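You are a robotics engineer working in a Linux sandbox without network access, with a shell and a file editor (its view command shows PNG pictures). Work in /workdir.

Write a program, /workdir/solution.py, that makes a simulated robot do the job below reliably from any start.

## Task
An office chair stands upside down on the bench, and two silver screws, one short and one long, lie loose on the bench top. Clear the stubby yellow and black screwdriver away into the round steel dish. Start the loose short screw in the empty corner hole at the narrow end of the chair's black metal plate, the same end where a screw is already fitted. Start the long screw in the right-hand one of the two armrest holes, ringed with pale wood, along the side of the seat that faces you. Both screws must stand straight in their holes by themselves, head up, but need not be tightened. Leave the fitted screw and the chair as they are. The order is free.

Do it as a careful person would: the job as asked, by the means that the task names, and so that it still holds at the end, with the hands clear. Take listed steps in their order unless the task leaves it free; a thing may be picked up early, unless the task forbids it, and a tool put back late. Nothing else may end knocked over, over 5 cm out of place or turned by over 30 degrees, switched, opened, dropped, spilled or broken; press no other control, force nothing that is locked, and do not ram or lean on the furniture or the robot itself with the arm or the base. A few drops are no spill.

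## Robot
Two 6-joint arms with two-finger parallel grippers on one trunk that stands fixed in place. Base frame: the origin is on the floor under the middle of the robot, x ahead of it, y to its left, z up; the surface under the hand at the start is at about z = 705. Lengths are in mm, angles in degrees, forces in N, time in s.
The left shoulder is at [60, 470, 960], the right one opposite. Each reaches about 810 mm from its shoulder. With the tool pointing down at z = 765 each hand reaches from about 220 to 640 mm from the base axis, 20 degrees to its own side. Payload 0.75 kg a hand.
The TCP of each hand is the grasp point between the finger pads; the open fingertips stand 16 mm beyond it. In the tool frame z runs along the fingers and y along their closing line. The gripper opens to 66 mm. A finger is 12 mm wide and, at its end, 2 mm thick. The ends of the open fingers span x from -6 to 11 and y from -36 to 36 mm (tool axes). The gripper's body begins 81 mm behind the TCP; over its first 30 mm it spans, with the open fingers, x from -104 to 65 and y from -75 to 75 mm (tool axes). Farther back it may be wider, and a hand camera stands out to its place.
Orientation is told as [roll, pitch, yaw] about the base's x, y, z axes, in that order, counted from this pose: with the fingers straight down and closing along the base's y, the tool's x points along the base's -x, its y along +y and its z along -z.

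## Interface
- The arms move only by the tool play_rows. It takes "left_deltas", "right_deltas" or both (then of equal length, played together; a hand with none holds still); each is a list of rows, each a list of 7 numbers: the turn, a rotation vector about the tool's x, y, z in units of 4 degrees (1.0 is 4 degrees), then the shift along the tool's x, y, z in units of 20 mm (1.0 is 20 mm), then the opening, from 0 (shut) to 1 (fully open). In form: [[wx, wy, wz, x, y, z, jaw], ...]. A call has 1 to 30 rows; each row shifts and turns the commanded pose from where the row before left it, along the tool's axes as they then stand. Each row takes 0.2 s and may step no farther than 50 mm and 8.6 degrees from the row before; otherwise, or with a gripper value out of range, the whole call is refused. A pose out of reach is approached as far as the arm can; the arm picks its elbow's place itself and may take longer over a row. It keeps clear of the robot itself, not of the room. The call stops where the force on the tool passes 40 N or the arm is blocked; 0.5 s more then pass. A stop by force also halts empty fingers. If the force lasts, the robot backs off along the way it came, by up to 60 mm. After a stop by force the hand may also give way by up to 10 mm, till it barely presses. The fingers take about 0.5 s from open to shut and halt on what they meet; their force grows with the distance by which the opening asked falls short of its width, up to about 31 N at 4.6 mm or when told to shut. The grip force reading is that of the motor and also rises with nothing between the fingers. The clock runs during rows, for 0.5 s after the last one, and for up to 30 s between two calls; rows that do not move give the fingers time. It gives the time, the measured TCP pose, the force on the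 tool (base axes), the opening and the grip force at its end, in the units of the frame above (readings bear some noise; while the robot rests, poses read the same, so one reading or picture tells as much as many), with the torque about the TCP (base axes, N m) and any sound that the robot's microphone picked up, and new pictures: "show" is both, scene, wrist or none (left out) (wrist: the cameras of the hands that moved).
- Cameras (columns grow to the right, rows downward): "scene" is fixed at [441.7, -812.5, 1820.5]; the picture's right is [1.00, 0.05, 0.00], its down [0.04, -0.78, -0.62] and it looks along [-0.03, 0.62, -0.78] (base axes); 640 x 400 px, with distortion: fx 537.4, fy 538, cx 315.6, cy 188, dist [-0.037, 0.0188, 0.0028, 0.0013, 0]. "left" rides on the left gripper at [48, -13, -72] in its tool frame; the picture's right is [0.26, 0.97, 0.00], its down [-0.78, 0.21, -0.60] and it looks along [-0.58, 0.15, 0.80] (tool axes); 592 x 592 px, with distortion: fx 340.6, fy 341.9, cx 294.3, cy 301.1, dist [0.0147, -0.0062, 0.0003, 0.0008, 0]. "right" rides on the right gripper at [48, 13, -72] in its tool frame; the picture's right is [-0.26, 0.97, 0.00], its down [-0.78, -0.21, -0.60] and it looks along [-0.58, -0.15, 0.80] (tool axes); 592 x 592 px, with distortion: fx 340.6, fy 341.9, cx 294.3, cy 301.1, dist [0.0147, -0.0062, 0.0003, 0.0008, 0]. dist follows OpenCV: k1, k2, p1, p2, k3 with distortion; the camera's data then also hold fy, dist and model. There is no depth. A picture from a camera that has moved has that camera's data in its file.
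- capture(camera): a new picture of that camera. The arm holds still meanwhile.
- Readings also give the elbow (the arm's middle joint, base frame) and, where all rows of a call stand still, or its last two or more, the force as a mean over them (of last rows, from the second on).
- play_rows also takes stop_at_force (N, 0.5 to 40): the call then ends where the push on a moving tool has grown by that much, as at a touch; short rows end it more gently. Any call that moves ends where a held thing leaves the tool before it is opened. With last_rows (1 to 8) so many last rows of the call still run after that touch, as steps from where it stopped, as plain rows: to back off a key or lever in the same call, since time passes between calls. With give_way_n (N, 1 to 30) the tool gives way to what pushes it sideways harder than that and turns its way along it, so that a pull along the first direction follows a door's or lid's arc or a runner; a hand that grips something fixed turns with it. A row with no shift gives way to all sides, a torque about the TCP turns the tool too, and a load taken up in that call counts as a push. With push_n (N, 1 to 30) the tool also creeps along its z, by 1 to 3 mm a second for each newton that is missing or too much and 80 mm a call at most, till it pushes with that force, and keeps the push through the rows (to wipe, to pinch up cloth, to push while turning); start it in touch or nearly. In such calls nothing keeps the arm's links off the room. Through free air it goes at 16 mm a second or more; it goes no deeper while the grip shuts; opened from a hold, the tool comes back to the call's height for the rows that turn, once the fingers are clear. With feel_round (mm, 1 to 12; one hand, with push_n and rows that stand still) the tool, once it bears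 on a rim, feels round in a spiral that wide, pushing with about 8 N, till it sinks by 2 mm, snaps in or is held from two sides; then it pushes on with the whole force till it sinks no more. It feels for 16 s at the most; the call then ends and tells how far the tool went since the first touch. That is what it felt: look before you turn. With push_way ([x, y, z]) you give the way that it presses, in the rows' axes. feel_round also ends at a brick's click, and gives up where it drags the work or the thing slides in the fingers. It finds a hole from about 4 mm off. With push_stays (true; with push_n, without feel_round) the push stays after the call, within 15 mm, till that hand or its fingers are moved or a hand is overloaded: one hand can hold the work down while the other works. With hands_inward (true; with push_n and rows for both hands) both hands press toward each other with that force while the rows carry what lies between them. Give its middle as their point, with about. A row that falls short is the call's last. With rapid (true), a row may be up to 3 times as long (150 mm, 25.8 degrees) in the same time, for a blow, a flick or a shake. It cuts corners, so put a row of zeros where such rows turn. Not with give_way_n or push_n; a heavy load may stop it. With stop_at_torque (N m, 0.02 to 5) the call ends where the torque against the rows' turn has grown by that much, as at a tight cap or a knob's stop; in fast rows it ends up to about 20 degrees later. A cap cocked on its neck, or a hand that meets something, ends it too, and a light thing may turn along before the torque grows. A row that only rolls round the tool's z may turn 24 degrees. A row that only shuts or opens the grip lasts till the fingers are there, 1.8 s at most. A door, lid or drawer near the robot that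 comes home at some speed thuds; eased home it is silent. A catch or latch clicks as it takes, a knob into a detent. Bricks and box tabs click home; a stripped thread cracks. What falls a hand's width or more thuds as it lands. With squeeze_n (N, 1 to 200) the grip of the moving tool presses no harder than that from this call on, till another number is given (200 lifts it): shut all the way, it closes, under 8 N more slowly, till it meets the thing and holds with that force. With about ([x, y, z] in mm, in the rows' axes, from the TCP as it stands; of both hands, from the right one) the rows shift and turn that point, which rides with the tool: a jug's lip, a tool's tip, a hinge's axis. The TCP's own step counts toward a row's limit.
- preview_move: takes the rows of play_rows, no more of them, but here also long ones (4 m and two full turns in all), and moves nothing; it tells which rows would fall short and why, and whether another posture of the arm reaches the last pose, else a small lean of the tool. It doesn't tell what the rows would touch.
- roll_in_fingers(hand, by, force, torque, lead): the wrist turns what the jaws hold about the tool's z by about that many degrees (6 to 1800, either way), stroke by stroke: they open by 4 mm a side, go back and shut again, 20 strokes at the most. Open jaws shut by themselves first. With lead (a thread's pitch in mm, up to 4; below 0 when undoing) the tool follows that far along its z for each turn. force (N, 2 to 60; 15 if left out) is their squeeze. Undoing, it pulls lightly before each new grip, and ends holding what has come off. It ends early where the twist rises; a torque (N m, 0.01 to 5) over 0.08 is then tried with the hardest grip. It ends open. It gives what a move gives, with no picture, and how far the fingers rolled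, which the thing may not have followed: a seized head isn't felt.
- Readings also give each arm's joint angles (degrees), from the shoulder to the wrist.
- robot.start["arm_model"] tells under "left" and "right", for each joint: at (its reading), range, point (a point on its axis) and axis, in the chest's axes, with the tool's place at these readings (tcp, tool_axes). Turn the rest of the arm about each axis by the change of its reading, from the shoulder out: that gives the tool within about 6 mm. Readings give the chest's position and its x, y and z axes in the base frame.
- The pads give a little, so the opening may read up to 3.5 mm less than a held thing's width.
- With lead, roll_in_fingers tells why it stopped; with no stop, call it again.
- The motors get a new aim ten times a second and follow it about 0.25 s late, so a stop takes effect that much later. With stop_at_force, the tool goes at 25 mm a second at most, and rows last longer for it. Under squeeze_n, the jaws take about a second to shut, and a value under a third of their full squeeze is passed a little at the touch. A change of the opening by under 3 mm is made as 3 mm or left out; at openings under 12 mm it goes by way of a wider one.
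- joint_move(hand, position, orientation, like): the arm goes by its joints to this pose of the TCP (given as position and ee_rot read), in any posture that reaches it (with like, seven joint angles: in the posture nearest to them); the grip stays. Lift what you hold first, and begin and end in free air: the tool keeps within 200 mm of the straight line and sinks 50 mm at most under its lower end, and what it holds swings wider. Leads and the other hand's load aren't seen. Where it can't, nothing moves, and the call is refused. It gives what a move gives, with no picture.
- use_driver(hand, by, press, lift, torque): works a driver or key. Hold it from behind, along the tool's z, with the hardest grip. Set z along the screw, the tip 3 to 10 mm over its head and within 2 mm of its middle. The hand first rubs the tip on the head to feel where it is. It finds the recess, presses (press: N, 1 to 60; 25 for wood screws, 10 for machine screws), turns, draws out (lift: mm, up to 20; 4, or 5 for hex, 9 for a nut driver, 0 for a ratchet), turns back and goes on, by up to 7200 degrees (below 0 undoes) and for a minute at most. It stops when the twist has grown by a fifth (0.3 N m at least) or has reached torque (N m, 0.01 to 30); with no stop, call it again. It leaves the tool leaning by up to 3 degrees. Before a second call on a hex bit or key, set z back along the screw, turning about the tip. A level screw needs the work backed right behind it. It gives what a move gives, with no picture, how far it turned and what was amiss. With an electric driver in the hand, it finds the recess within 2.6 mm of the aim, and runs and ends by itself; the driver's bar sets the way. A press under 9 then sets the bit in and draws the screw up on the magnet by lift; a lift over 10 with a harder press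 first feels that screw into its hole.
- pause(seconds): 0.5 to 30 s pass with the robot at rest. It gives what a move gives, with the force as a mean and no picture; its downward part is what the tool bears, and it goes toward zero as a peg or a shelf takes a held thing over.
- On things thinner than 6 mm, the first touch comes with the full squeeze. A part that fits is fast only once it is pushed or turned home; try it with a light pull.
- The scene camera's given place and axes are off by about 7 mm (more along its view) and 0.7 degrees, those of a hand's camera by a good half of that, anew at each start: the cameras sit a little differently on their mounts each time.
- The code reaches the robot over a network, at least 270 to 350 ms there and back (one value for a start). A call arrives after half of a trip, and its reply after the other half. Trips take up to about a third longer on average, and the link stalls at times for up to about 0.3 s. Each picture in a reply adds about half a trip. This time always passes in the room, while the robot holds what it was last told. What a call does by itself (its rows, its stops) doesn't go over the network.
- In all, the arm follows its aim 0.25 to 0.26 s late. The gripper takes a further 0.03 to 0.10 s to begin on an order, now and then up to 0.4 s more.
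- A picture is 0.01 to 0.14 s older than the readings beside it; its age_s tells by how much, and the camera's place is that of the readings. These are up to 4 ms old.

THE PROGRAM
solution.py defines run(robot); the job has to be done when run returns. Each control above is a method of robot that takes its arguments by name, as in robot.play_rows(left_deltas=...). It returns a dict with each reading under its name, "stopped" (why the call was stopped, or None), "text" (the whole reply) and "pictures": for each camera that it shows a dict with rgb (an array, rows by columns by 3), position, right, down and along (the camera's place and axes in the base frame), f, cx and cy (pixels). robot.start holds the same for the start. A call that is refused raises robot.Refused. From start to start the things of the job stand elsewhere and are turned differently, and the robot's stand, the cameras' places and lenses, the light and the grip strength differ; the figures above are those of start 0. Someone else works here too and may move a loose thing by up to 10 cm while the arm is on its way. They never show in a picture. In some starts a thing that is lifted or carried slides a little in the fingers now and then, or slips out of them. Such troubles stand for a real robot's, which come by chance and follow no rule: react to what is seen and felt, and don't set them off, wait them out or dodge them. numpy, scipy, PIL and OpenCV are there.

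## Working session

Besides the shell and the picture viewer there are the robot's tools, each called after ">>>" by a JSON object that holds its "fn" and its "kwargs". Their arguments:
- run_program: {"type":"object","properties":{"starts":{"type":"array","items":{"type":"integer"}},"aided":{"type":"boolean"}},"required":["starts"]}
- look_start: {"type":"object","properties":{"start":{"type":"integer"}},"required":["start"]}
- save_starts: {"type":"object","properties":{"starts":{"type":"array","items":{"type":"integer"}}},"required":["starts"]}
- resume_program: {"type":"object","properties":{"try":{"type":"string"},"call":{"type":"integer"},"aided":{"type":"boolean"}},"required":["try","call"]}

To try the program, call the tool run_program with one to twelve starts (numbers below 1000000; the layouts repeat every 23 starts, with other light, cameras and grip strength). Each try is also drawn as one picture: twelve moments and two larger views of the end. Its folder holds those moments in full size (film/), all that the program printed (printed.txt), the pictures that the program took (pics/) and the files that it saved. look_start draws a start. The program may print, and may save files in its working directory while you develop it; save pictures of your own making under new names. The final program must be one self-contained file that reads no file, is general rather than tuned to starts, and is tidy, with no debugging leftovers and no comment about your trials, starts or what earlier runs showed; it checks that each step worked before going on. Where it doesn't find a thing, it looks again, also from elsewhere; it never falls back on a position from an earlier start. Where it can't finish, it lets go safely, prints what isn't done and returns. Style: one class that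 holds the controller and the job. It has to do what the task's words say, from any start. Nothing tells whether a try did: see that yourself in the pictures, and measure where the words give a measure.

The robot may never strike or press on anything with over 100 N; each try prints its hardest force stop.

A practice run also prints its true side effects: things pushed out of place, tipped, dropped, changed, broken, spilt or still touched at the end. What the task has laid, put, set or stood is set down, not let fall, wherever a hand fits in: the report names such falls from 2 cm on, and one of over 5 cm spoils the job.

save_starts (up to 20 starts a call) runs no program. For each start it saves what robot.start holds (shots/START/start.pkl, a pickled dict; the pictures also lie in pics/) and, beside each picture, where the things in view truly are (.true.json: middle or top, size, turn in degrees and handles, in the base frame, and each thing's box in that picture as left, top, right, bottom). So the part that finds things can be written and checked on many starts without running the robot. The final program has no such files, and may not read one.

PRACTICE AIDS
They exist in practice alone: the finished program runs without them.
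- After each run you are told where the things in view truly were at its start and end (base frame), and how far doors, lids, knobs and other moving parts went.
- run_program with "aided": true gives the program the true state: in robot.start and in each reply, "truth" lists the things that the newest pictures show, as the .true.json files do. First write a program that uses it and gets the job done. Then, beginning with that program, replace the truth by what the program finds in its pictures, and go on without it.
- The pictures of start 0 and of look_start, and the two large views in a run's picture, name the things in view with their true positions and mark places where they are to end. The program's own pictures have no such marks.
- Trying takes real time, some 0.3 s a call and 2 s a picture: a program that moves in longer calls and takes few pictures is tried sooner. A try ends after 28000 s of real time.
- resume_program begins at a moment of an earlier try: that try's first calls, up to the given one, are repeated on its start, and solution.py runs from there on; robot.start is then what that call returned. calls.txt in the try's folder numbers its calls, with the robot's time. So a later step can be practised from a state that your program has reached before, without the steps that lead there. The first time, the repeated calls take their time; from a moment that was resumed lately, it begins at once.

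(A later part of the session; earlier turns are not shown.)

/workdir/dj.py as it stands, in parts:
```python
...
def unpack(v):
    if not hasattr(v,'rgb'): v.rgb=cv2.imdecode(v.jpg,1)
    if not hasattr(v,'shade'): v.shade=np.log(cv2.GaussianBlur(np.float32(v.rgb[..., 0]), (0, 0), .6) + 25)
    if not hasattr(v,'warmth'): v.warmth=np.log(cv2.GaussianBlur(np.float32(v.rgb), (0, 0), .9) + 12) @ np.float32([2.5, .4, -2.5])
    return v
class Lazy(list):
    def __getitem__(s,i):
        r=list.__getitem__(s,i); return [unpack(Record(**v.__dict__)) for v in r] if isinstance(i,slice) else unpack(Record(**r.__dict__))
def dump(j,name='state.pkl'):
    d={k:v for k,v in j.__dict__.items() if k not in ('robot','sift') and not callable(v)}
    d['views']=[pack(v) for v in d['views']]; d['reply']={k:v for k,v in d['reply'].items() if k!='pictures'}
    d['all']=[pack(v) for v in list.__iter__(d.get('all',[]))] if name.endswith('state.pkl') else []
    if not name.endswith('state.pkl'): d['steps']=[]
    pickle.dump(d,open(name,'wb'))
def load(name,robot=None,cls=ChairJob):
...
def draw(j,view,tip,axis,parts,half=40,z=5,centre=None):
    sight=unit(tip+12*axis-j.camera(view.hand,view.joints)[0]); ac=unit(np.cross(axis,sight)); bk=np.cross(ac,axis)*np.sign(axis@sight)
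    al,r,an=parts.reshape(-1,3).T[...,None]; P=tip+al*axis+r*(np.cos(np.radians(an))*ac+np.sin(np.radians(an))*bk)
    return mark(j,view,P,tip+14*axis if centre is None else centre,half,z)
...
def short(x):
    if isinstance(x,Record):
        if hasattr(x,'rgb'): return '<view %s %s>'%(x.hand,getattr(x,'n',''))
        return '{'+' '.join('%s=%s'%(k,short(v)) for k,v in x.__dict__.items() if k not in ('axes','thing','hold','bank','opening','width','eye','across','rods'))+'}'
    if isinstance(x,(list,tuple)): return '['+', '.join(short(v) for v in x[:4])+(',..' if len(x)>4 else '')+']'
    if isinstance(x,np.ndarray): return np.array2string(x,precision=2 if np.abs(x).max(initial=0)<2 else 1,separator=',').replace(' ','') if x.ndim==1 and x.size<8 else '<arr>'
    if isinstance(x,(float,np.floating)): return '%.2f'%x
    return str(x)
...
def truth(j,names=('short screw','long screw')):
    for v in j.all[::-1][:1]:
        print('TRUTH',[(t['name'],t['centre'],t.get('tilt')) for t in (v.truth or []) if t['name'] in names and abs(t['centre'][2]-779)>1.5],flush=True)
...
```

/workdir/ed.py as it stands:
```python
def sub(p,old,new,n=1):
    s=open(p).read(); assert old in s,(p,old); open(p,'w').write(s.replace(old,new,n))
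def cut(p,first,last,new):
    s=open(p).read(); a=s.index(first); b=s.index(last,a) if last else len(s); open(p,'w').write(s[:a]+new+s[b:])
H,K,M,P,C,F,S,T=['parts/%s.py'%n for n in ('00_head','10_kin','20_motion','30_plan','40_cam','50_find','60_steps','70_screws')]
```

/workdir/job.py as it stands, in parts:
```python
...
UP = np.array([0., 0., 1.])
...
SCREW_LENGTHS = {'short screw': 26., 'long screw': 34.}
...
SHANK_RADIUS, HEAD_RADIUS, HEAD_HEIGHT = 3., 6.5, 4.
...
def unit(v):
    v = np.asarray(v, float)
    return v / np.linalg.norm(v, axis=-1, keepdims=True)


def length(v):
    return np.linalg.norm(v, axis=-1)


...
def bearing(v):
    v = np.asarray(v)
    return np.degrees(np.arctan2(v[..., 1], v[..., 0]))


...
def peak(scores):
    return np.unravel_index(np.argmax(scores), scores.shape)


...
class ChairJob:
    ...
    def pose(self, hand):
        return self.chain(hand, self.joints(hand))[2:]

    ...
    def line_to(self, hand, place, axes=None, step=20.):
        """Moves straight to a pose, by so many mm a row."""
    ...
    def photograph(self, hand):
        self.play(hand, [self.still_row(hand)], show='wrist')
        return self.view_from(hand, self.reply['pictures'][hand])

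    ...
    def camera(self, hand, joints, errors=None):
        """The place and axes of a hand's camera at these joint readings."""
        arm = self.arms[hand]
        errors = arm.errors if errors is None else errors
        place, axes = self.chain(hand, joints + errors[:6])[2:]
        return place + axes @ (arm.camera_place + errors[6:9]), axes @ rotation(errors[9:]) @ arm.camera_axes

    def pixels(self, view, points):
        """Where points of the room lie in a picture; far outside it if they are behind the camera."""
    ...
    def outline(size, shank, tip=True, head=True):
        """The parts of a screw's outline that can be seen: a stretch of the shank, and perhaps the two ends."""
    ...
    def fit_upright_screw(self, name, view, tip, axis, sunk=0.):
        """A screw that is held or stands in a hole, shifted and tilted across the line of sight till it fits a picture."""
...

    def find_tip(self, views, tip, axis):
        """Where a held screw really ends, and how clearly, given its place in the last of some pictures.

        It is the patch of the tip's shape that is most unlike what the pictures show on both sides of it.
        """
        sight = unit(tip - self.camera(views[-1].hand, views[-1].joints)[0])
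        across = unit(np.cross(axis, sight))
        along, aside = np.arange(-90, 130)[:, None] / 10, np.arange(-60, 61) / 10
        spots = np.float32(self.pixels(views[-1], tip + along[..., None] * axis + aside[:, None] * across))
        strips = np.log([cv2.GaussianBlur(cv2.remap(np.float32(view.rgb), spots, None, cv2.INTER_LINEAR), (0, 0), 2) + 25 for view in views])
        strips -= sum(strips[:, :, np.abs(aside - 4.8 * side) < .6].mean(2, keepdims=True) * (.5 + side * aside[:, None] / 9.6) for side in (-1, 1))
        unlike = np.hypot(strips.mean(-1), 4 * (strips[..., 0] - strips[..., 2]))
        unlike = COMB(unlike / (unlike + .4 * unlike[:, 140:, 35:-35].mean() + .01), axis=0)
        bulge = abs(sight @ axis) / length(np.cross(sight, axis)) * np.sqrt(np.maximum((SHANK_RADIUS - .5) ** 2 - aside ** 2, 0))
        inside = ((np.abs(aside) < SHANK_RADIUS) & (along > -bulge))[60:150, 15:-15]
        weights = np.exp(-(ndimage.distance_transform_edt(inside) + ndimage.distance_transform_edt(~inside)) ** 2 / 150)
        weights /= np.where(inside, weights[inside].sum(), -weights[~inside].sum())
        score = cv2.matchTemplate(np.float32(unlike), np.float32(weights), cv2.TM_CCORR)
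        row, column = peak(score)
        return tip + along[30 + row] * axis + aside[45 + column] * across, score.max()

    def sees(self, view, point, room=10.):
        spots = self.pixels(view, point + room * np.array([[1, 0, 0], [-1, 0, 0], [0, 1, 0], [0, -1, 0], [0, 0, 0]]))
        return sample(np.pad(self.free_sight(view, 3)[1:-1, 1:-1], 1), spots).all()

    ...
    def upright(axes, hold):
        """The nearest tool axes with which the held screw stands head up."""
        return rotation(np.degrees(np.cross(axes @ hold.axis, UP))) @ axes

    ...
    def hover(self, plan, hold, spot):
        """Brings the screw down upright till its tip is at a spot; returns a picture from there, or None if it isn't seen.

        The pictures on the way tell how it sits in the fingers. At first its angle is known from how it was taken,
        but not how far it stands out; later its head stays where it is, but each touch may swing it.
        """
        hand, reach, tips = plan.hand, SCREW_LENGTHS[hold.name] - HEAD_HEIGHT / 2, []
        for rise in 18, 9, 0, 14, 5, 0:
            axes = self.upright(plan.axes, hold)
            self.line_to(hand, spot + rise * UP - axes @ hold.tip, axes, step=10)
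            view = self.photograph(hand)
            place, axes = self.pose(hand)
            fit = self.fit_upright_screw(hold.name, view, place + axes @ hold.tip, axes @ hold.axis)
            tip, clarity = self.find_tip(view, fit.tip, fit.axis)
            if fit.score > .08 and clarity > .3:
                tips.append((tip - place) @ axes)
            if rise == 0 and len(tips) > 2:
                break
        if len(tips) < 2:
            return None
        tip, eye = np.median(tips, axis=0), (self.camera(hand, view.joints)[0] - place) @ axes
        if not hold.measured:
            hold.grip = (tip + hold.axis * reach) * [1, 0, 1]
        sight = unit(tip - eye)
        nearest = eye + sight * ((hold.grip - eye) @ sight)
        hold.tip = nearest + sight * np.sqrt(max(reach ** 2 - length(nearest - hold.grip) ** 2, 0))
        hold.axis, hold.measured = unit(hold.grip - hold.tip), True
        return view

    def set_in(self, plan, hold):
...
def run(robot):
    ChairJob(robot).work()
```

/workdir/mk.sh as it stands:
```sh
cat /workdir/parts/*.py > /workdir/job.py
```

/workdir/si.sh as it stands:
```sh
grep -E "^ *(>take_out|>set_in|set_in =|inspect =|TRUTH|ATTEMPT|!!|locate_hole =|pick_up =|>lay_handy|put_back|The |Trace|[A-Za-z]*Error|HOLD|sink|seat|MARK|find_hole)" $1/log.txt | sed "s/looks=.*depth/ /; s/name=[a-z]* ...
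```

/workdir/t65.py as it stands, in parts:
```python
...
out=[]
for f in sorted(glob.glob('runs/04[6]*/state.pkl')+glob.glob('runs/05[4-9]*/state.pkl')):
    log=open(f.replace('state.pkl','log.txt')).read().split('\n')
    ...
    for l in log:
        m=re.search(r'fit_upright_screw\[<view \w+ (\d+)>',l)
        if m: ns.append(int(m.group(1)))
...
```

View /workdir/m.png

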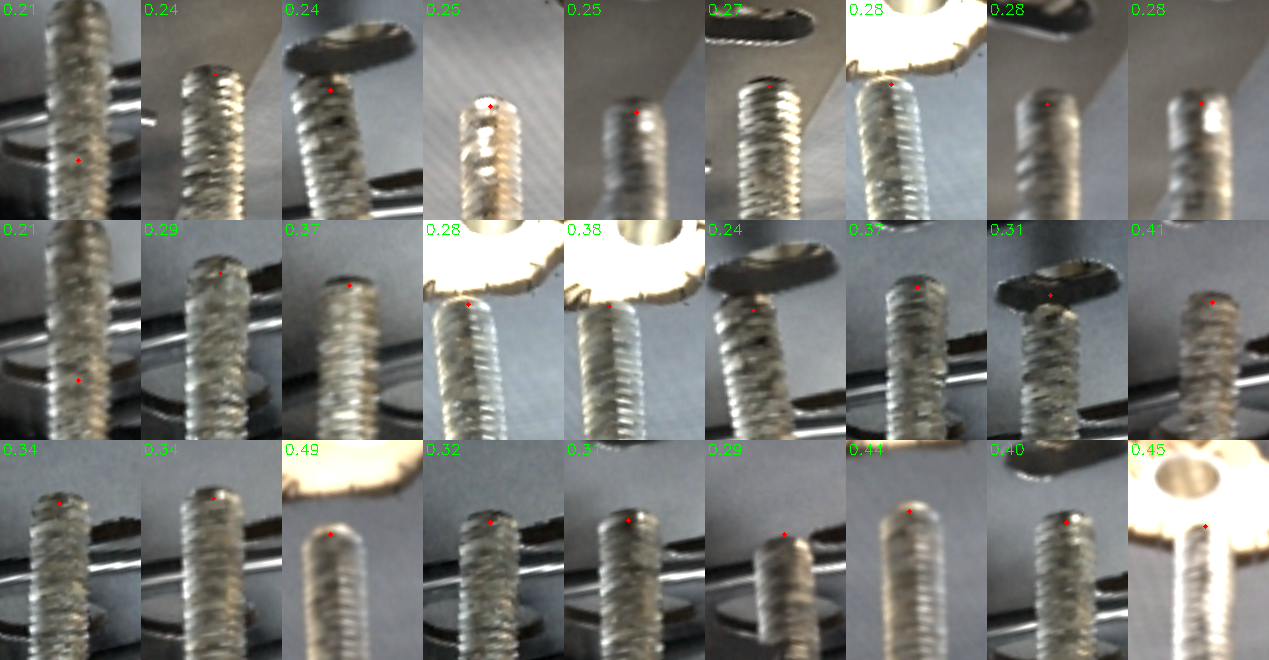

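```bash
cd /workdir; cat > e2.py <<'E'
from ed import *
cut(F,"    def find_tip(self","    def sees(self",'''    def find_tip(self, views, tip, axis):
        """Where a held screw really ends, and how clearly, given roughly where it is in the last of some pictures.

        It is the patch of the tip's shape that is, in all of them, most unlike what they show on both sides of it.
        """
        sight = unit(tip - self.camera(views[-1].hand, views[-1].joints)[0])
        across = unit(np.cross(axis, sight))
        along, aside = np.arange(-90, 130)[:, None] / 10, np.arange(-65, 66) / 10
        spots = np.float32(self.pixels(views[-1], tip + along[..., None] * axis + aside[:, None] * across))
        strips = np.log([cv2.GaussianBlur(cv2.remap(view.rgb, spots, None, cv2.INTER_LINEAR) + 25., (0, 0), 2) for view in views])
        strips -= np.linspace(strips[:, :, :10].mean(2), strips[:, :, -10:].mean(2), len(aside), axis=2)
        unlike = np.hypot(strips.mean(-1), 4 * (strips[..., 0] - strips[..., 2])).min(0)
        unlike /= unlike + .4 * unlike[140:, 40:-40].mean() + .01
        shank, rows = np.abs(aside[20:-20]) < SHANK_RADIUS, along[60:150]
        bulge = abs(sight @ axis) / length(np.cross(sight, axis)) * np.sqrt(np.maximum((SHANK_RADIUS - .5) ** 2 - aside[20:-20] ** 2, 0))
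        inside = shank & (rows > -bulge)
        nearness = np.exp(-(ndimage.distance_transform_edt(inside) + ndimage.distance_transform_edt(~inside)) ** 2 / 150)
        weights = sum(share * nearness * part / (nearness * part).sum() for share, part in ((1, inside), (-.5, ~shank), (-.5, shank & ~inside)))
        score = cv2.matchTemplate(np.float32(unlike), np.float32(weights), cv2.TM_CCORR)
        row, column = peak(score)
        return tip + along[30 + row] * axis + aside[45 + column] * across, score.max()

''')
cut(T,"        hand, reach, tips = plan.hand","        if not hold.measured",'''        hand, reach, views = plan.hand, SCREW_LENGTHS[hold.name] - HEAD_HEIGHT / 2, []
        axes = self.upright(plan.axes, hold)
        for rise in 18, 9, 0:
            self.line_to(hand, spot + rise * UP - axes @ hold.tip, axes, step=10)
            views.append(self.photograph(hand))
        place, axes = self.pose(hand)
        tip = place + axes @ hold.tip
        for _ in range(2):
            tip, clarity = self.find_tip(views, tip, axes @ hold.axis)
        if clarity < .23:
            return None
        tip, eye = (np.array([tip, self.camera(hand, views[-1].joints)[0]]) - place) @ axes
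''')
sub(T,"""        hold.axis, hold.measured = unit(hold.grip - hold.tip), True
        return view
""","""        hold.axis, hold.measured = unit(hold.grip - hold.tip), True
        return views[-1]
""")
E
python e2.py; sh mk.sh; cat t47.py; sh si.sh runs/059_start13 | sed -n '/@3[5-9]/,$p' | head -30; grep -h "come_down" runs/0{46,54,55,59}*/log.txt | wc -l
```

```text
import re,sys,numpy as np
from dj import *
run=sys.argv[1]; lo,hi=int(sys.argv[2]),int(sys.argv[3]); j=load(run+'/state.pkl'); st={c:(p,R,tip) for c,h,o,(p,R),tip,f in j.steps}
num=lambda s:np.array(eval(s)); call=0; hole=None; out=''
for l in open(run+'/log.txt'):
    m=re.search(r'@(\d+)',l); call=int(m.group(1)) if m else call
    if not lo<=call<=hi: continue
    l=l.strip()
    if l.startswith('>set_in'): out+='\n'+l
    if l.startswith('HOLD'): w=l.split(); out+='\n tip %s t%s'%(w[1],w[5] if len(w)>5 else '?')
    if l.startswith('find_hole') and 'place' in l: hole=num(re.search(r'place=(\[.*?\])',l).group(1)); out+=' hole %s %s'%(short(hole),re.search(r'score=([\d.]+)',l).group(1))
    if l.startswith('sink') and hole is not None and call in st:
        m=re.findall(r'\[[-\d.,]+\]',l); R=st[call][1]; B=about_z(bearing(R[:,2]))
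        if len(m)>1 and length(num(m[0])-hole)<20: out+=' aim %s end %s @%d'%(short(np.round((num(m[0])-hole)@B,1)+0),short(np.round((num(m[1])-hole)@B,1)),call)
    if l.startswith('set_in') or l.startswith('TRUTH'): out+='\n'+l
print(out)
set_in = False @351 348s
 sink[[308.3,52.9,719.1]] = [308.5,54.1,720.3] @374 22s
put_back = None @377 33s
 sink[[309.5,57.8,719.7]] = [309.9,58.7,719.1] @409 14s
 pick_up = {grip=[1.3,0.,10.6] measured=False axis=[-0.74,0.,-0.68] tip=[18.9,0.,26.8]} @413 35s
MARK c415 call 415
>set_in @415
 HOLD [18.9,0.,26.8] [-0.74,0.,-0.68] true tilt 1
set_in = False @428 19s
 sink[[309.9,58.7,719.1]] = [312.1,58.2,719.4] @446 18s
put_back = None @449 31s
 sink[[311.4,58.3,719.7]] = [312.2,57.7,719.1] @480 12s
 pick_up = {grip=[2.4,-0.,11.3] measured=False axis=[-0.74,-0.,-0.67] tip=[20.1,0.,27.5]} @484 35s
MARK c486 call 486
>set_in @486
 HOLD [20.5,-0.7,28.] [-0.74,0.03,-0.67] true tilt 2
 hole [594.4,-18.4,788.7] score=1.69} @499 0s
 sink[[589.2,-13.7,788.7]] = [589.2,-12.7,794.3] @510 13s
 HOLD [18.,-0.,30.3] [-0.64,0.,-0.77] true tilt 0
 hole [584.8,-13.,794.3] score=1.52} @524 0s
 HOLD [20.3,-0.6,28.1] [-0.73,0.03,-0.68] true tilt 8
 hole [587.2,-14.2,794.3] score=1.35} @537 0s
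 HOLD [20.6,-0.7,27.8] [-0.74,0.03,-0.67] true tilt 1
 hole [585.4,-13.,794.3] score=1.50} @550 0s
 sink[[585.4,-13.,791.3]] = [585.3,-13.2,788.9] @583 40s
set_in = True @583 147s
MARK c583 call 583
inspect = None @602 20s
TRUTH [([582.0, -15.0, 801.0], 0)]
 sink[[454.8,-186.9,799.7]] = [456.1,-186.3,800.5] @664 24s
380
```

```bash
cd /workdir; cat > t73.py <<'E'
from dj import *
import re,glob
j=load('runs/059_start13/state.pkl')
for c,h,o,(p,R),tip,lead in j.steps:
    if 499<=c<=511: print(c,o if o is None else short(o),short(tip),None if lead is None else np.round(lead,2))
# gauge statistics
for f in sorted(glob.glob('runs/046*/log.txt')+glob.glob('runs/05[4-9]*/log.txt')):
    out=[];tri=None;ins=False
    for l in open(f):
        m=re.search(r'locate_hole = \{place=(\[.*?\])',l)
        if m: tri=eval(m.group(1)); out.append('| tri %.1f:'%tri[2])
        if '>set_in' in l: ins=True; out.append('/')
        if 'set_in =' in l: ins=False
        m=re.search(r'come_down\[(\[.*?\])\] = (\[.*?\])',l)
        if m and ins and tri: out.append('%.1f'%(eval(m.group(2))[2]-tri[2]))
    if out: print(f[5:16],' '.join(out))
E
python t73.py
```

```text
501 [0.,-0.,-0.8] [589.8,-13.3,797.2] [-0.    0.32 -0.06 -0.23 -0.2   0.07]
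502 [0.,-0.,-0.8] [589.8,-13.4,797.2] [-0.01  0.36 -0.03 -0.22 -0.22  0.06]
503 [0.,-0.,-0.8] [590.3,-13.4,797.3] [-0.01  0.4  -0.    0.08 -0.12 -0.23]
504 [0.,-0.,-0.8] [590.3,-13.5,797.2] [-0.02  0.43  0.03  0.09 -0.13 -0.25]
505 [0.,-0.,-0.8] [589.7,-13.,795.6] [-0.03  0.53 -0.37  0.23  0.23 -0.4 ]
506 [0.,-0.,-0.8] [589.,-12.4,794.4] [ 0.02  0.57 -0.39 -0.25 -0.01  0.04]
507 [0.,-0.,-0.8] [588.9,-12.3,794.5] [-0.01  0.58 -0.14 -0.09 -0.42 -0.17]
508 [0.,-0.,-0.8] [589.3,-12.6,794.7] [-0.01  0.64 -0.22  0.04 -0.14 -0.25]
509 [0.,-0.,-0.8] [589.2,-12.7,794.4] [ 0.01  0.67 -0.22 -0.26 -0.1   0.05]
510 [0.,-0.,-0.8] [589.2,-12.7,794.3] [ 0.01  0.73 -0.22 -0.26 -0.09  0.05]
511 [0.,0.,6.] [590.7,-14.7,804.6] [-0.13 -1.77 -0.25  0.73 -0.01 -1.04]
046_start1/ | tri 787.8: / 1.8 2.8 2.8 / 1.5 | tri 783.1: / 3.3
046_start14 | tri 794.0: / 0.5 | tri 790.9: / / -2.0 / / -1.9
046_start2/ | tri 787.3: / 3.8 4.7 | tri 783.3: / 0.1
046_start3/ | tri 783.1: / 9.8 10.2 0.8 1.0 / 17.1 3.5 0.4 / 0.6 -1.7 2.7 13.6 1.1 / 1.8 1.0 | tri 781.2: / -0.1 0.6
046_start4/ | tri 783.2: / 0.1 / 0.0 0.7 | tri 781.3: / 0.4 / 0.0 4.5
046_start9/ | tri 784.6: / 1.4 2.4 38.3 17.0 14.4 1.2 / 2.4 12.8 3.4 16.2 | tri 782.9: / -0.7 / 3.5 1.8 2.1
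054_start1/ | tri 788.2: / 4.2 / 1.6
055_start25 | tri 789.2: / 2.1 2.0 / 2.2 | tri 784.7: / 0.7
055_start26 | tri 785.1: / -0.2 | tri 783.1: / 0.4
055_start28 | tri 789.8: / 0.3 / 1.1 | tri 785.5: / 1.3 / 1.0 0.9 / 1.7 1.3 / / / / / 3.2 / 5.0
055_start32 | tri 786.4: / 4.0 / 2.2 3.0 / 2.5 | tri 784.9: / 1.1 / 0.6 / 3.4
059_start1/ | tri 787.8:
059_start13 | tri 788.1: / 0.6 / / 6.2
059_start6/ | tri 784.7: / 1.3 / 1.2 / 0.4 / 0.5 / 0.6 / 0.3 / 1.5 / 2.0 / 1.5
059_start7/ | tri 785.3: / 3.3 / 3.1 / 2.8 / 3.2 / 3.5 / 4.6 / 3.5 / 3.7 / 4.2
```

```bash
cd /workdir; cat > t74.py <<'E'
# collects inspections
from dj import *
import glob,re
out=[]
for f in sorted(glob.glob('runs/046*/state.pkl')+glob.glob('runs/05[4-9]*/state.pkl')):
    j=load(f); ns=[]; name=None; k=0
    for l in open(f.replace('state.pkl','log.txt')):
        m=re.search(r'>inspect (\w+ screw)',l)
        if m: name=m.group(1); ns=[]
        m=re.search(r'fit_upright_screw\[<view \w+ (\d+)>',l)
        if m and name and int(m.group(1)) not in ns: ns.append(int(m.group(1)))
        if 'inspect =' in l and name:
            if len(ns)==3 and max(ns)<len(j.all) and name in j.holes:
                vs=[list.__getitem__(j.all,n) for n in ns]
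                t=[t for v in vs for t in v.truth or [] if t['name']==name]
                if t: out.append(Record(run=f.split('/')[1],views=vs,name=name,arms=j.arms,hole=j.holes[name],truth=t[0],old=l.split('=')[1].split('@')[0].strip(),chair=j.chair)); k+=1
            name=None
    print(f,k)
pickle.dump(out,open('insp.pkl','wb'))
E
python t74.py | tr '\n' ' '; cat > t75.py <<'E'
from dj import *
G=pickle.load(open('insp.pkl','rb')); j=load('runs/059_start13/at_c145.pkl'); ims=[]
for g in G:
    if g.truth['tilt']>30: continue
    j.arms=g.arms; vs=[unpack(Record(**v.__dict__)) for v in g.views]; hole=g.hole
    looks=[min((l for l in hole.looks if l.hand==v.hand),key=lambda l:length(l.posture-v.joints-v.errors[:6])) for v in vs]
    fits=[j.fit_upright_screw(g.name,v,l.place-hole.depth*UP,UP,hole.depth) for v,l in zip(vs,looks)]
    print(g.run[:11],g.name[0],g.truth['tilt'],g.truth['centre'],g.old,' | '.join('%s%4d l%5.1f a%4.1f r%4.1f %.2f'%(v.hand[0],bearing(f.across),f.lean,f.aside,f.raised,f.score) for f,v in zip(fits,vs)))
    if g.run.startswith('059') and g.truth['tilt']<2:
        size=SCREW_LENGTHS[g.name]; ims.append(np.hstack([draw(j,v,f.tip,f.axis,j.outline(size,(hole.depth+1.5,size-7),tip=False),half=55,z=3,centre=f.tip+19*f.axis) for v,f in zip(vs,fits)]))
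cv2.imwrite('m.png',np.vstack(ims[:3]))
E
python t75.py
```

```text
runs/046_start1/state.pkl 13 runs/046_start14/state.pkl 4 runs/046_start2/state.pkl 11 runs/046_start3/state.pkl 6 runs/046_start4/state.pkl 15 runs/046_start9/state.pkl 2 runs/054_start1/state.pkl 1 runs/055_start25/state.pkl 12 runs/055_start26/state.pkl 2 runs/055_start28/state.pkl 16 runs/055_start32/state.pkl 19 runs/056_start28/state.pkl 0 runs/057_start28/state.pkl 0 runs/058_start28/state.pkl 0 runs/059_start1/state.pkl 0 runs/059_start13/state.pkl 3 runs/059_start6/state.pkl 8 runs/059_start7/state.pkl 8 046_start1 s 3 [591.0, 80.0, 793.0] [0.07,0.01,1.] l  34 l  1.8 a-0.7 r 0.5 0.23 | l  86 l  1.9 a 0.3 r 0.4 0.26 | r 134 l -1.6 a 0.6 r 0.4 0.20
046_start1 l 5 [459.0, -64.0, 797.0] [-0.08,0.09,0.99] r  45 l -1.6 a-0.4 r-1.8 0.21 | r  86 l  7.3 a-0.3 r-2.1 0.21 | r 145 l  4.1 a 2.1 r 0.2 0.21
046_start1 l 11 [463.0, -66.0, 797.0] [0.23,-0.03,0.97] r  45 l  3.1 a 0.7 r 3.7 0.22 | r  86 l -2.7 a-1.4 r 3.3 0.32 | r 145 l -9.8 a-2.7 r 0.6 0.24
046_start1 l 17 [463.0, -62.0, 796.0] [0.22,0.15,0.96] r  44 l 15.1 a 4.5 r 0.5 0.25 | r  87 l  8.5 a 3.0 r 3.2 0.24 | r 145 l -3.3 a-1.3 r 4.3 0.16
046_start1 l 20 [464.0, -62.0, 796.0] [0.28,0.19,0.94] r  45 l 18.9 a 4.4 r 0.2 0.27 | r  86 l 10.1 a 3.4 r 3.9 0.24 | r 145 l -4.0 a-1.6 r 4.1 0.16
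046_start1 l 20 [464.0, -62.0, 796.0] [0.26,0.2,0.94] r  45 l 17.4 a 4.5 r 0.2 0.29 | r  87 l 10.3 a 3.0 r 3.5 0.23 | r 145 l -5.0 a-2.1 r 4.4 0.15
046_start1 l 20 [464.0, -63.0, 796.0] [0.26,0.19,0.95] r  46 l 16.7 a 4.6 r 0.9 0.26 | r  86 l  9.9 a 2.4 r 3.6 0.23 | r 144 l -4.3 a-2.2 r 4.2 0.15
046_start1 s 17 [593.0, 77.0, 792.0] [0.15,-0.21,0.97] r 134 l-15.0 a-3.5 r-1.2 0.27 | l  37 l  2.5 a-1.5 r 3.2 0.16 | l  84 l -9.5 a-3.2 r 2.7 0.31
046_start1 s 15 [590.0, 77.0, 792.0] [-0.06,-0.21,0.98] l  35 l -9.7 a-3.5 r 2.0 0.29 | l  85 l-11.9 a-3.3 r-1.1 0.33 | r 134 l -9.0 a-1.8 r-2.3 0.28
046_start1 s 17 [592.0, 76.0, 792.0] [-0.02,-0.26,0.97] l  35 l -9.4 a-2.6 r 2.9 0.26 | l  84 l-13.8 a-3.6 r 0.0 0.37 | r 133 l-12.9 a-2.8 r-2.7 0.30
046_start1 s 13 [590.0, 77.0, 793.0] [-0.06,-0.18,0.98] l  35 l -9.0 a-3.1 r 1.9 0.29 | l  85 l -9.1 a-3.0 r-1.1 0.33 | r 134 l-11.0 a-1.2 r-2.3 0.26
046_start1 s 4 [591.0, 78.0, 793.0] [0.02,-0.07,1.] l  35 l -2.4 a-2.0 r 1.2 0.23 | l  86 l -2.7 a-2.0 r 0.5 0.31 | r 134 l -4.6 a-1.1 r-0.7 0.28
046_start14 s 0 [580.0, -185.0, 793.0] [-0.02,0.05,1.] r  40 l  2.2 a-0.4 r-0.9 0.40 | r  42 l -0.1 a-0.8 r-0.1 0.42 | r 105 l  3.3 a 0.1 r-0.5 0.27
046_start14 l 8 [387.0, -192.0, 797.0] [0.05,0.14,0.99] r  95 l  6.3 a 1.9 r 1.4 0.20 | l  -9 l -0.7 a 1.4 r 0.2 0.20 | l  36 l  9.3 a 1.8 r-0.5 0.20
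046_start14 s 5 [580.0, -184.0, 793.0] [-0.01,0.11,0.99] r  40 l  3.7 a 0.2 r-1.4 0.32 | r  41 l  4.3 a-0.1 r-1.0 0.34 | r 106 l  6.8 a 0.8 r-0.1 0.23
046_start2 s 4 [592.0, 29.0, 793.0] [0.11,-0.01,0.99] l  37 l  4.5 a-0.9 r 1.3 0.27 | l  84 l  0.7 a-1.1 r 0.7 0.50 | r 146 l -3.0 a-1.0 r 0.7 0.15
046_start2 l 13 [463.0, -116.0, 796.0] [0.23,-0.01,0.97] r  40 l  7.1 a 1.6 r 2.6 0.17 | r  85 l  2.3 a-1.5 r 3.8 0.24 | r 144 l -9.9 a-3.4 r 1.4 0.19
046_start2 s 7 [593.0, 29.0, 793.0] [0.1,-0.02,0.99] r 146 l -6.4 a-1.8 r 0.5 0.19 | l  38 l  3.2 a 0.0 r 1.2 0.24 | l  85 l  0.0 a-1.1 r 1.4 0.47
046_start2 l 19 [464.0, -112.0, 796.0] [0.25,0.17,0.95] r  40 l 11.3 a 3.0 r-5.8 0.10 | r  86 l  9.6 a 3.0 r 4.0 0.19 | r 144 l-12.2 a 0.1 r 4.4 0.13
046_start2 l 18 [463.0, -112.0, 796.0] [0.23,0.2,0.95] r  40 l 18.1 a 4.9 r-0.4 0.20 | r  85 l 10.0 a 3.6 r 3.9 0.19 | r 144 l -1.8 a-1.3 r 4.6 0.14
046_start2 l 17 [463.0, -112.0, 796.0] [0.19,0.2,0.96] r  41 l 15.9 a 4.6 r 0.2 0.22 | r  86 l 10.3 a 2.9 r 3.3 0.19 | r 144 l -1.0 a-1.2 r 4.8 0.12
046_start2 l 11 [463.0, -115.0, 797.0] [0.21,0.08,0.98] r  40 l 11.5 a 1.4 r 1.9 0.18 | r  86 l  1.4 a 0.0 r 3.5 0.22 | r 144 l -6.1 a-2.2 r 2.2 0.20
046_start2 l 18 [464.0, -112.0, 796.0] [0.26,0.14,0.96] r  40 l 16.5 a 5.3 r 0.7 0.21 | r  86 l  7.8 a 3.1 r 4.0 0.18 | r 144 l -5.6 a-2.0 r 5.4 0.13
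046_start2 l 18 [464.0, -112.0, 796.0] [0.25,0.14,0.96] r  40 l 16.3 a 5.3 r 0.5 0.19 | r  85 l  6.4 a 3.3 r 4.6 0.16 | r 144 l -4.0 a-1.5 r 4.7 0.13
046_start2 l 16 [464.0, -113.0, 796.0] [0.25,0.11,0.96] r  40 l 14.3 a 5.0 r 0.9 0.21 | r  86 l  5.1 a 2.6 r 4.6 0.18 | r 144 l -5.7 a-1.9 r 4.6 0.14
046_start2 l 16 [464.0, -113.0, 796.0] [0.24,0.1,0.96] r  40 l 14.3 a 5.0 r 0.7 0.21 | r  86 l  4.4 a 3.0 r 4.5 0.20 | r 144 l -5.7 a-1.7 r 4.3 0.14
046_start3 s 13 [639.0, 81.0, 793.0] [-0.09,0.07,0.99] l  40 l -2.3 a-1.3 r-2.5 0.23 | l  97 l -1.5 a 2.8 r-1.6 0.26 | r 138 l  8.9 a 3.4 r 0.4 0.26
046_start3 s 16 [643.0, 78.0, 792.0] [0.12,-0.15,0.98] l  41 l -0.7 a-0.4 r 2.2 0.23 | l  98 l -9.2 a-2.6 r 1.5 0.33 | r 137 l-11.5 a-3.2 r 0.7 0.27
046_start3 s 17 [640.0, 83.0, 792.0] [-0.01,0.33,0.94] l  40 l  7.6 a 0.4 r-3.5 0.19 | l  98 l 14.4 a 3.1 r-1.1 0.26 | r 138 l 14.3 a 2.6 r 1.6 0.25
046_start3 s 5 [646.0, 78.0, 793.0] None l  41 l  1.8 a 1.4 r 3.1 0.21 | l  98 l  0.8 a-2.7 r 3.4 0.36 | r 137 l -5.2 a-5.0 r 1.4 0.24
046_start3 l 29 [506.0, -69.0, 797.0] [-0.4,-0.27,0.87] l  40 l-14.9 a-4.7 r-2.7 0.12 | l  95 l-19.1 a-2.6 r-5.4 0.18 | r 140 l 16.3 a 1.6 r-8.0 0.20
046_start4 s 13 [639.0, 181.0, 793.0] [-0.12,0.02,0.99] l  41 l -7.8 a-1.0 r-3.1 0.26 | l  98 l  7.1 a 1.5 r-2.8 0.29 | l 135 l  2.9 a 3.7 r-1.9 0.24
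046_start4 s 13 [642.0, 182.0, 793.0] [0.,0.19,0.98] l  41 l  8.4 a 2.0 r-2.0 0.34 | l  98 l 11.5 a 2.0 r 1.0 0.33 | l 135 l  4.2 a 0.9 r 1.6 0.24
046_start4 s 15 [643.0, 182.0, 792.0] [0.09,0.22,0.97] l  41 l 12.5 a 2.3 r-1.8 0.35 | l  98 l 10.6 a 2.0 r 2.0 0.34 | l 135 l  4.0 a 0.2 r 2.2 0.21
046_start4 s 14 [644.0, 180.0, 793.0] [0.18,0.09,0.98] l  40 l 11.6 a 1.5 r 0.7 0.31 | l  98 l  3.5 a 0.0 r 2.2 0.29 | l 135 l -3.0 a-1.5 r 1.2 0.19
046_start4 s 14 [643.0, 181.0, 792.0] [0.16,0.14,0.98] l  40 l 11.8 a 2.6 r 0.1 0.38 | l  98 l  7.8 a 1.0 r 2.1 0.33 | l 135 l  2.4 a-0.5 r 1.9 0.20
046_start4 s 26 [644.0, 175.0, 793.0] None l  41 l -3.5 a-0.7 r 5.1 0.13 | l  99 l  3.7 a-2.6 r-2.7 0.16 | l 135 l-29.0 a-5.4 r-0.8 0.32
046_start4 l 0 [503.0, 36.0, 802.0] None l  28 l-16.1 a-2.8 r 2.8 0.15 | l  99 l -0.4 a 2.9 r 0.8 0.26 | r 144 l  6.2 a 3.0 r 5.5 0.08
046_start4 s 13 [640.0, 180.0, 793.0] [-0.16,0.07,0.99] l  42 l -5.8 a-0.6 r-2.3 0.31 | l  98 l  6.5 a 0.8 r-2.4 0.26 | l 135 l  9.4 a 1.4 r-1.1 0.26
046_start4 s 18 [644.0, 182.0, 792.0] [0.16,0.21,0.96] l  41 l 15.8 a 3.2 r-0.7 0.46 | l  99 l 10.5 a 1.7 r 2.7 0.25 | l 135 l  4.4 a-0.5 r 2.4 0.15
046_start4 s 20 [644.0, 181.0, 792.0] [0.21,0.21,0.96] l  41 l 17.1 a 3.4 r-0.4 0.46 | l  98 l  5.9 a 1.5 r 3.2 0.23 | l 135 l -0.5 a-1.4 r 2.6 0.17
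046_start4 s 18 [645.0, 181.0, 792.0] [0.21,0.2,0.96] l  41 l 16.4 a 3.3 r 0.7 0.43 | l  99 l  6.2 a 0.7 r 3.2 0.23 | l 135 l  1.7 a-1.7 r 2.1 0.19
046_start4 s 18 [644.0, 181.0, 792.0] [0.14,0.22,0.97] l  41 l 15.3 a 3.2 r-0.1 0.42 | l  99 l 10.9 a 0.9 r 2.8 0.28 | l 135 l  6.7 a-1.5 r 2.2 0.18
046_start4 s 18 [645.0, 181.0, 792.0] [0.18,0.21,0.96] l  41 l 16.5 a 3.3 r 0.7 0.43 | l  98 l 11.9 a 0.3 r 3.5 0.28 | l 135 l  2.7 a-2.0 r 2.5 0.15
046_start4 s 18 [645.0, 181.0, 792.0] [0.18,0.2,0.96] l  41 l 15.5 a 3.5 r 0.8 0.42 | l  98 l  8.4 a 0.4 r 3.5 0.27 | l 135 l  0.7 a-2.3 r 2.8 0.17
046_start9 s 9 [593.0, -20.0, 793.0] [0.11,0.,0.99] r 143 l -4.3 a-1.4 r 1.4 0.21 | l  34 l  4.7 a 1.2 r 1.2 0.23 | l  94 l  0.0 a-0.2 r 1.7 0.31
054_start1 s 3 [591.0, 81.0, 793.0] [0.03,0.06,1.] l  36 l  3.2 a-0.1 r-0.6 0.21 | l  85 l  4.8 a 1.5 r-0.7 0.24 | r 133 l  0.7 a 1.3 r 0.5 0.24
055_start25 s 9 [590.0, 32.0, 793.0] [-0.02,0.18,0.98] l  37 l  4.9 a 0.2 r-1.9 0.23 | l  86 l 11.8 a 1.7 r-0.7 0.30 | r 146 l  4.8 a 1.4 r 2.0 0.24
055_start25 s 16 [591.0, 33.0, 792.0] [0.,0.26,0.97] l  38 l 12.1 a 1.4 r-2.5 0.31 | l  86 l 14.9 a 2.7 r-0.1 0.36 | r 145 l  8.5 a 1.0 r 2.1 0.23
055_start25 s 12 [593.0, 29.0, 793.0] [0.17,0.02,0.98] l  38 l  6.1 a 1.1 r 0.9 0.23 | l  86 l  1.8 a-0.2 r 2.3 0.48 | r 146 l -7.8 a-2.1 r 1.7 0.20
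055_start25 s 12 [593.0, 29.0, 793.0] [0.16,-0.02,0.99] l  39 l  6.4 a 0.7 r 0.9 0.22 | l  86 l  1.1 a-0.8 r 1.8 0.38 | r 145 l -8.0 a-2.5 r 1.2 0.22
055_start25 l 3 [459.0, -115.0, 797.0] [-0.06,0.03,1.] r  37 l -0.9 a-1.8 r 0.2 0.21 | r  87 l  6.7 a-1.6 r-1.9 0.20 | r 143 l  3.7 a 1.6 r-0.1 0.20
055_start25 l 3 [459.0, -115.0, 797.0] [-0.1,-0.01,1.] r  37 l -6.4 a-0.4 r 0.4 0.22 | r  87 l  1.7 a-0.2 r-1.4 0.24 | r 144 l  3.3 a 1.3 r 0.1 0.20
055_start26 s 3 [640.0, 80.0, 793.0] [-0.06,0.02,1.] l  38 l -2.2 a-1.3 r-1.0 0.30 | l  88 l  2.1 a 0.7 r-0.7 0.33 | r 138 l  3.1 a 1.5 r 1.1 0.23
055_start26 s 3 [640.0, 80.0, 793.0] [-0.04,0.01,1.] l  39 l -2.8 a-1.3 r-0.6 0.24 | l  88 l  1.4 a 0.4 r-0.9 0.32 | r 139 l  0.9 a 2.0 r 1.1 0.29
055_start28 s 13 [581.0, -187.0, 793.0] [-0.05,-0.12,0.99] r  43 l -2.6 a-1.5 r 1.8 0.41 | r  93 l -9.5 a-2.0 r-0.1 0.26 | l   7 l -6.2 a 1.6 r 1.0 0.20
055_start28 s 1 [580.0, -184.0, 793.0] [-0.01,-0.02,1.] r  43 l  0.7 a-0.4 r-0.0 0.42 | r  93 l -2.8 a 1.3 r-0.3 0.22 | l   6 l  2.9 a-1.5 r 0.3 0.18
055_start28 l 14 [389.0, -195.0, 796.0] [0.19,-0.02,0.98] r  96 l -2.1 a-1.2 r 3.0 0.16 | l  -8 l 11.2 a 3.7 r-0.2 0.17 | l  38 l  7.5 a 2.7 r 2.7 0.26
055_start28 s 17 [584.0, -184.0, 792.0] [0.23,0.01,0.97] r  43 l 10.5 a 2.5 r 1.5 0.32 | r  93 l -1.8 a-0.4 r 3.0 0.24 | l   7 l 18.8 a 2.9 r 0.6 0.29
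055_start28 s 3 [580.0, -185.0, 793.0] [-0.01,-0.05,1.] r  42 l -1.4 a-1.2 r-0.1 0.36 | r  93 l -2.9 a 0.4 r-0.7 0.29 | l   7 l -2.1 a-1.8 r 0.6 0.20
055_start32 s 10 [589.0, -19.0, 793.0] [-0.11,0.04,0.99] l  38 l  0.5 a-0.6 r-0.8 0.21 | l  97 l  0.1 a 2.9 r-0.9 0.23 | r 145 l 10.1 a 2.3 r 0.9 0.24
055_start32 s 5 [590.0, -19.0, 793.0] [-0.05,0.06,1.] l  37 l  1.0 a-0.5 r-1.0 0.23 | l  97 l  1.7 a 1.5 r 0.1 0.26 | r 145 l  6.0 a 1.9 r 0.9 0.23
055_start32 l 19 [464.0, -162.0, 796.0] [0.24,0.17,0.95] r  39 l 17.1 a 4.7 r-0.2 0.28 | r  86 l  8.7 a 3.0 r 3.7 0.21 | r 144 l -4.4 a-1.6 r 4.3 0.15
055_start32 l 3 [459.0, -166.0, 797.0] [-0.02,-0.04,1.] r  39 l -2.4 a-1.6 r 0.8 0.20 | r  86 l -2.1 a-1.5 r-0.0 0.26 | r 144 l -0.2 a-0.4 r-1.3 0.22
055_start32 s 5 [590.0, -19.0, 793.0] [-0.07,0.1,0.99] r 145 l  6.7 a 1.8 r 0.5 0.25 | l  38 l  1.5 a-0.6 r 0.3 0.21 | l  97 l -4.8 a 2.6 r-0.1 0.28
055_start32 l 3 [459.0, -166.0, 797.0] [0.,-0.04,1.] r  40 l -1.7 a-1.8 r 0.6 0.21 | r  86 l -1.7 a-1.6 r-0.5 0.24 | r 143 l -1.0 a-0.4 r-1.5 0.24
059_start13 s 0 [582.0, -15.0, 801.0] None l  38 l -0.3 a-4.1 r-7.4 0.21 | l  96 l  0.7 a 6.1 r 3.7 0.29 | r 144 l 29.7 a-0.4 r-6.2 0.11
059_start13 s 0 [582.0, -15.0, 801.0] None r 144 l 26.1 a 0.7 r-5.5 0.13 | l  39 l  1.9 a-3.6 r 4.3 0.21 | l  96 l  1.4 a 6.4 r 3.8 0.35
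059_start13 s 0 [582.0, -15.0, 801.0] None r 145 l  5.3 a 0.7 r-6.2 0.10 | l  37 l -0.2 a-3.9 r 4.1 0.23 | l  97 l  0.3 a 6.2 r 3.8 0.28
059_start6 l 4 [459.0, -116.0, 797.0] [-0.05,0.03,1.] r  42 l -4.2 a-1.6 r 0.8 0.20 | r  99 l  5.3 a-3.2 r-1.4 0.20 | r 144 l  0.6 a-0.1 r-1.9 0.23
059_start6 l 9 [458.0, -117.0, 797.0] [-0.11,-0.03,0.99] r  42 l -8.2 a-2.8 r 1.1 0.19 | r  99 l  1.2 a-3.5 r-2.9 0.19 | r 145 l  2.0 a 0.1 r-3.0 0.22
059_start6 l 6 [459.0, -117.0, 797.0] [-0.06,-0.08,0.99] r  42 l -5.6 a-2.4 r 0.7 0.19 | r  99 l -8.4 a-0.5 r-1.9 0.19 | r 144 l  1.3 a-0.1 r-2.7 0.20
059_start6 l 19 [464.0, -112.0, 796.0] [0.24,0.18,0.95] r  42 l 16.9 a 4.2 r-0.0 0.24 | r 100 l  7.4 a 2.3 r 3.8 0.20 | r 145 l -4.3 a-1.8 r 4.2 0.15
059_start6 l 10 [457.0, -116.0, 797.0] [-0.17,-0.04,0.98] r  42 l -8.0 a-2.9 r-0.2 0.20 | r  99 l -5.1 a-0.1 r-4.0 0.21 | r 145 l  9.3 a 1.1 r-2.7 0.21
059_start6 l 1 [459.0, -116.0, 797.0] [-0.12,0.02,0.99] r  42 l -7.9 a 0.1 r 0.7 0.18 | r  99 l -0.1 a-0.2 r-1.3 0.22 | r 145 l  2.1 a 0.3 r-0.9 0.25
059_start6 l 8 [459.0, -117.0, 797.0] [-0.06,-0.11,0.99] r  42 l -5.9 a-2.5 r 1.0 0.20 | r 100 l -7.2 a-1.9 r-2.5 0.23 | r 144 l -0.6 a-0.0 r-3.2 0.23
059_start6 l 4 [459.0, -116.0, 797.0] [-0.05,-0.06,1.] r  42 l -4.4 a-1.6 r 1.2 0.20 | r 100 l -3.3 a-1.0 r-1.5 0.21 | r 144 l  0.2 a 0.4 r-1.5 0.18
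059_start7 l 1 [509.0, -66.0, 797.0] [-0.09,-0.05,0.99] r 143 l  0.9 a 0.5 r 0.1 0.21 | l  33 l -7.2 a-0.4 r 1.8 0.18 | l  94 l -0.6 a-1.4 r 0.1 0.25
059_start7 l 0 [509.0, -65.0, 797.0] [0.,0.03,1.] r 144 l  0.6 a 0.9 r 0.9 0.26 | l  32 l  0.8 a-0.6 r 1.9 0.20 | l  94 l  2.0 a-0.9 r 0.5 0.24
059_start7 l 6 [509.0, -67.0, 797.0] [-0.05,-0.09,0.99] r 144 l  0.2 a 0.0 r-0.6 0.18 | l  34 l -5.3 a-1.3 r 2.0 0.19 | l  94 l -4.7 a-2.2 r 0.0 0.26
059_start7 l 3 [509.0, -66.0, 797.0] [-0.03,-0.07,1.] r 145 l  0.5 a 0.5 r-0.4 0.21 | l  33 l -3.6 a-1.2 r 2.4 0.19 | l  95 l -4.3 a-2.0 r 0.4 0.27
059_start7 l 14 [508.0, -68.0, 796.0] [-0.09,-0.2,0.98] r 143 l -7.0 a 0.2 r-4.0 0.21 | l  32 l-10.7 a-3.6 r 2.8 0.18 | l  95 l-12.5 a-3.7 r-1.0 0.26
059_start7 l 8 [508.0, -67.0, 797.0] [-0.09,-0.09,0.99] r 143 l  3.3 a 0.6 r-1.6 0.20 | l  34 l -7.3 a-2.1 r 2.2 0.19 | l  95 l -7.3 a-2.1 r-0.5 0.22
059_start7 l 4 [509.0, -66.0, 797.0] [-0.04,-0.08,1.] r 144 l -0.4 a 0.6 r-0.6 0.22 | l  33 l -3.3 a-1.6 r 2.5 0.20 | l  94 l -5.4 a-2.1 r 0.6 0.28
059_start7 l 5 [509.0, -67.0, 797.0] [-0.04,-0.08,1.] r 144 l -0.9 a-0.1 r-0.2 0.20 | l  32 l -4.5 a-1.7 r 1.9 0.19 | l  95 l -5.3 a-2.1 r 0.6 0.25
```

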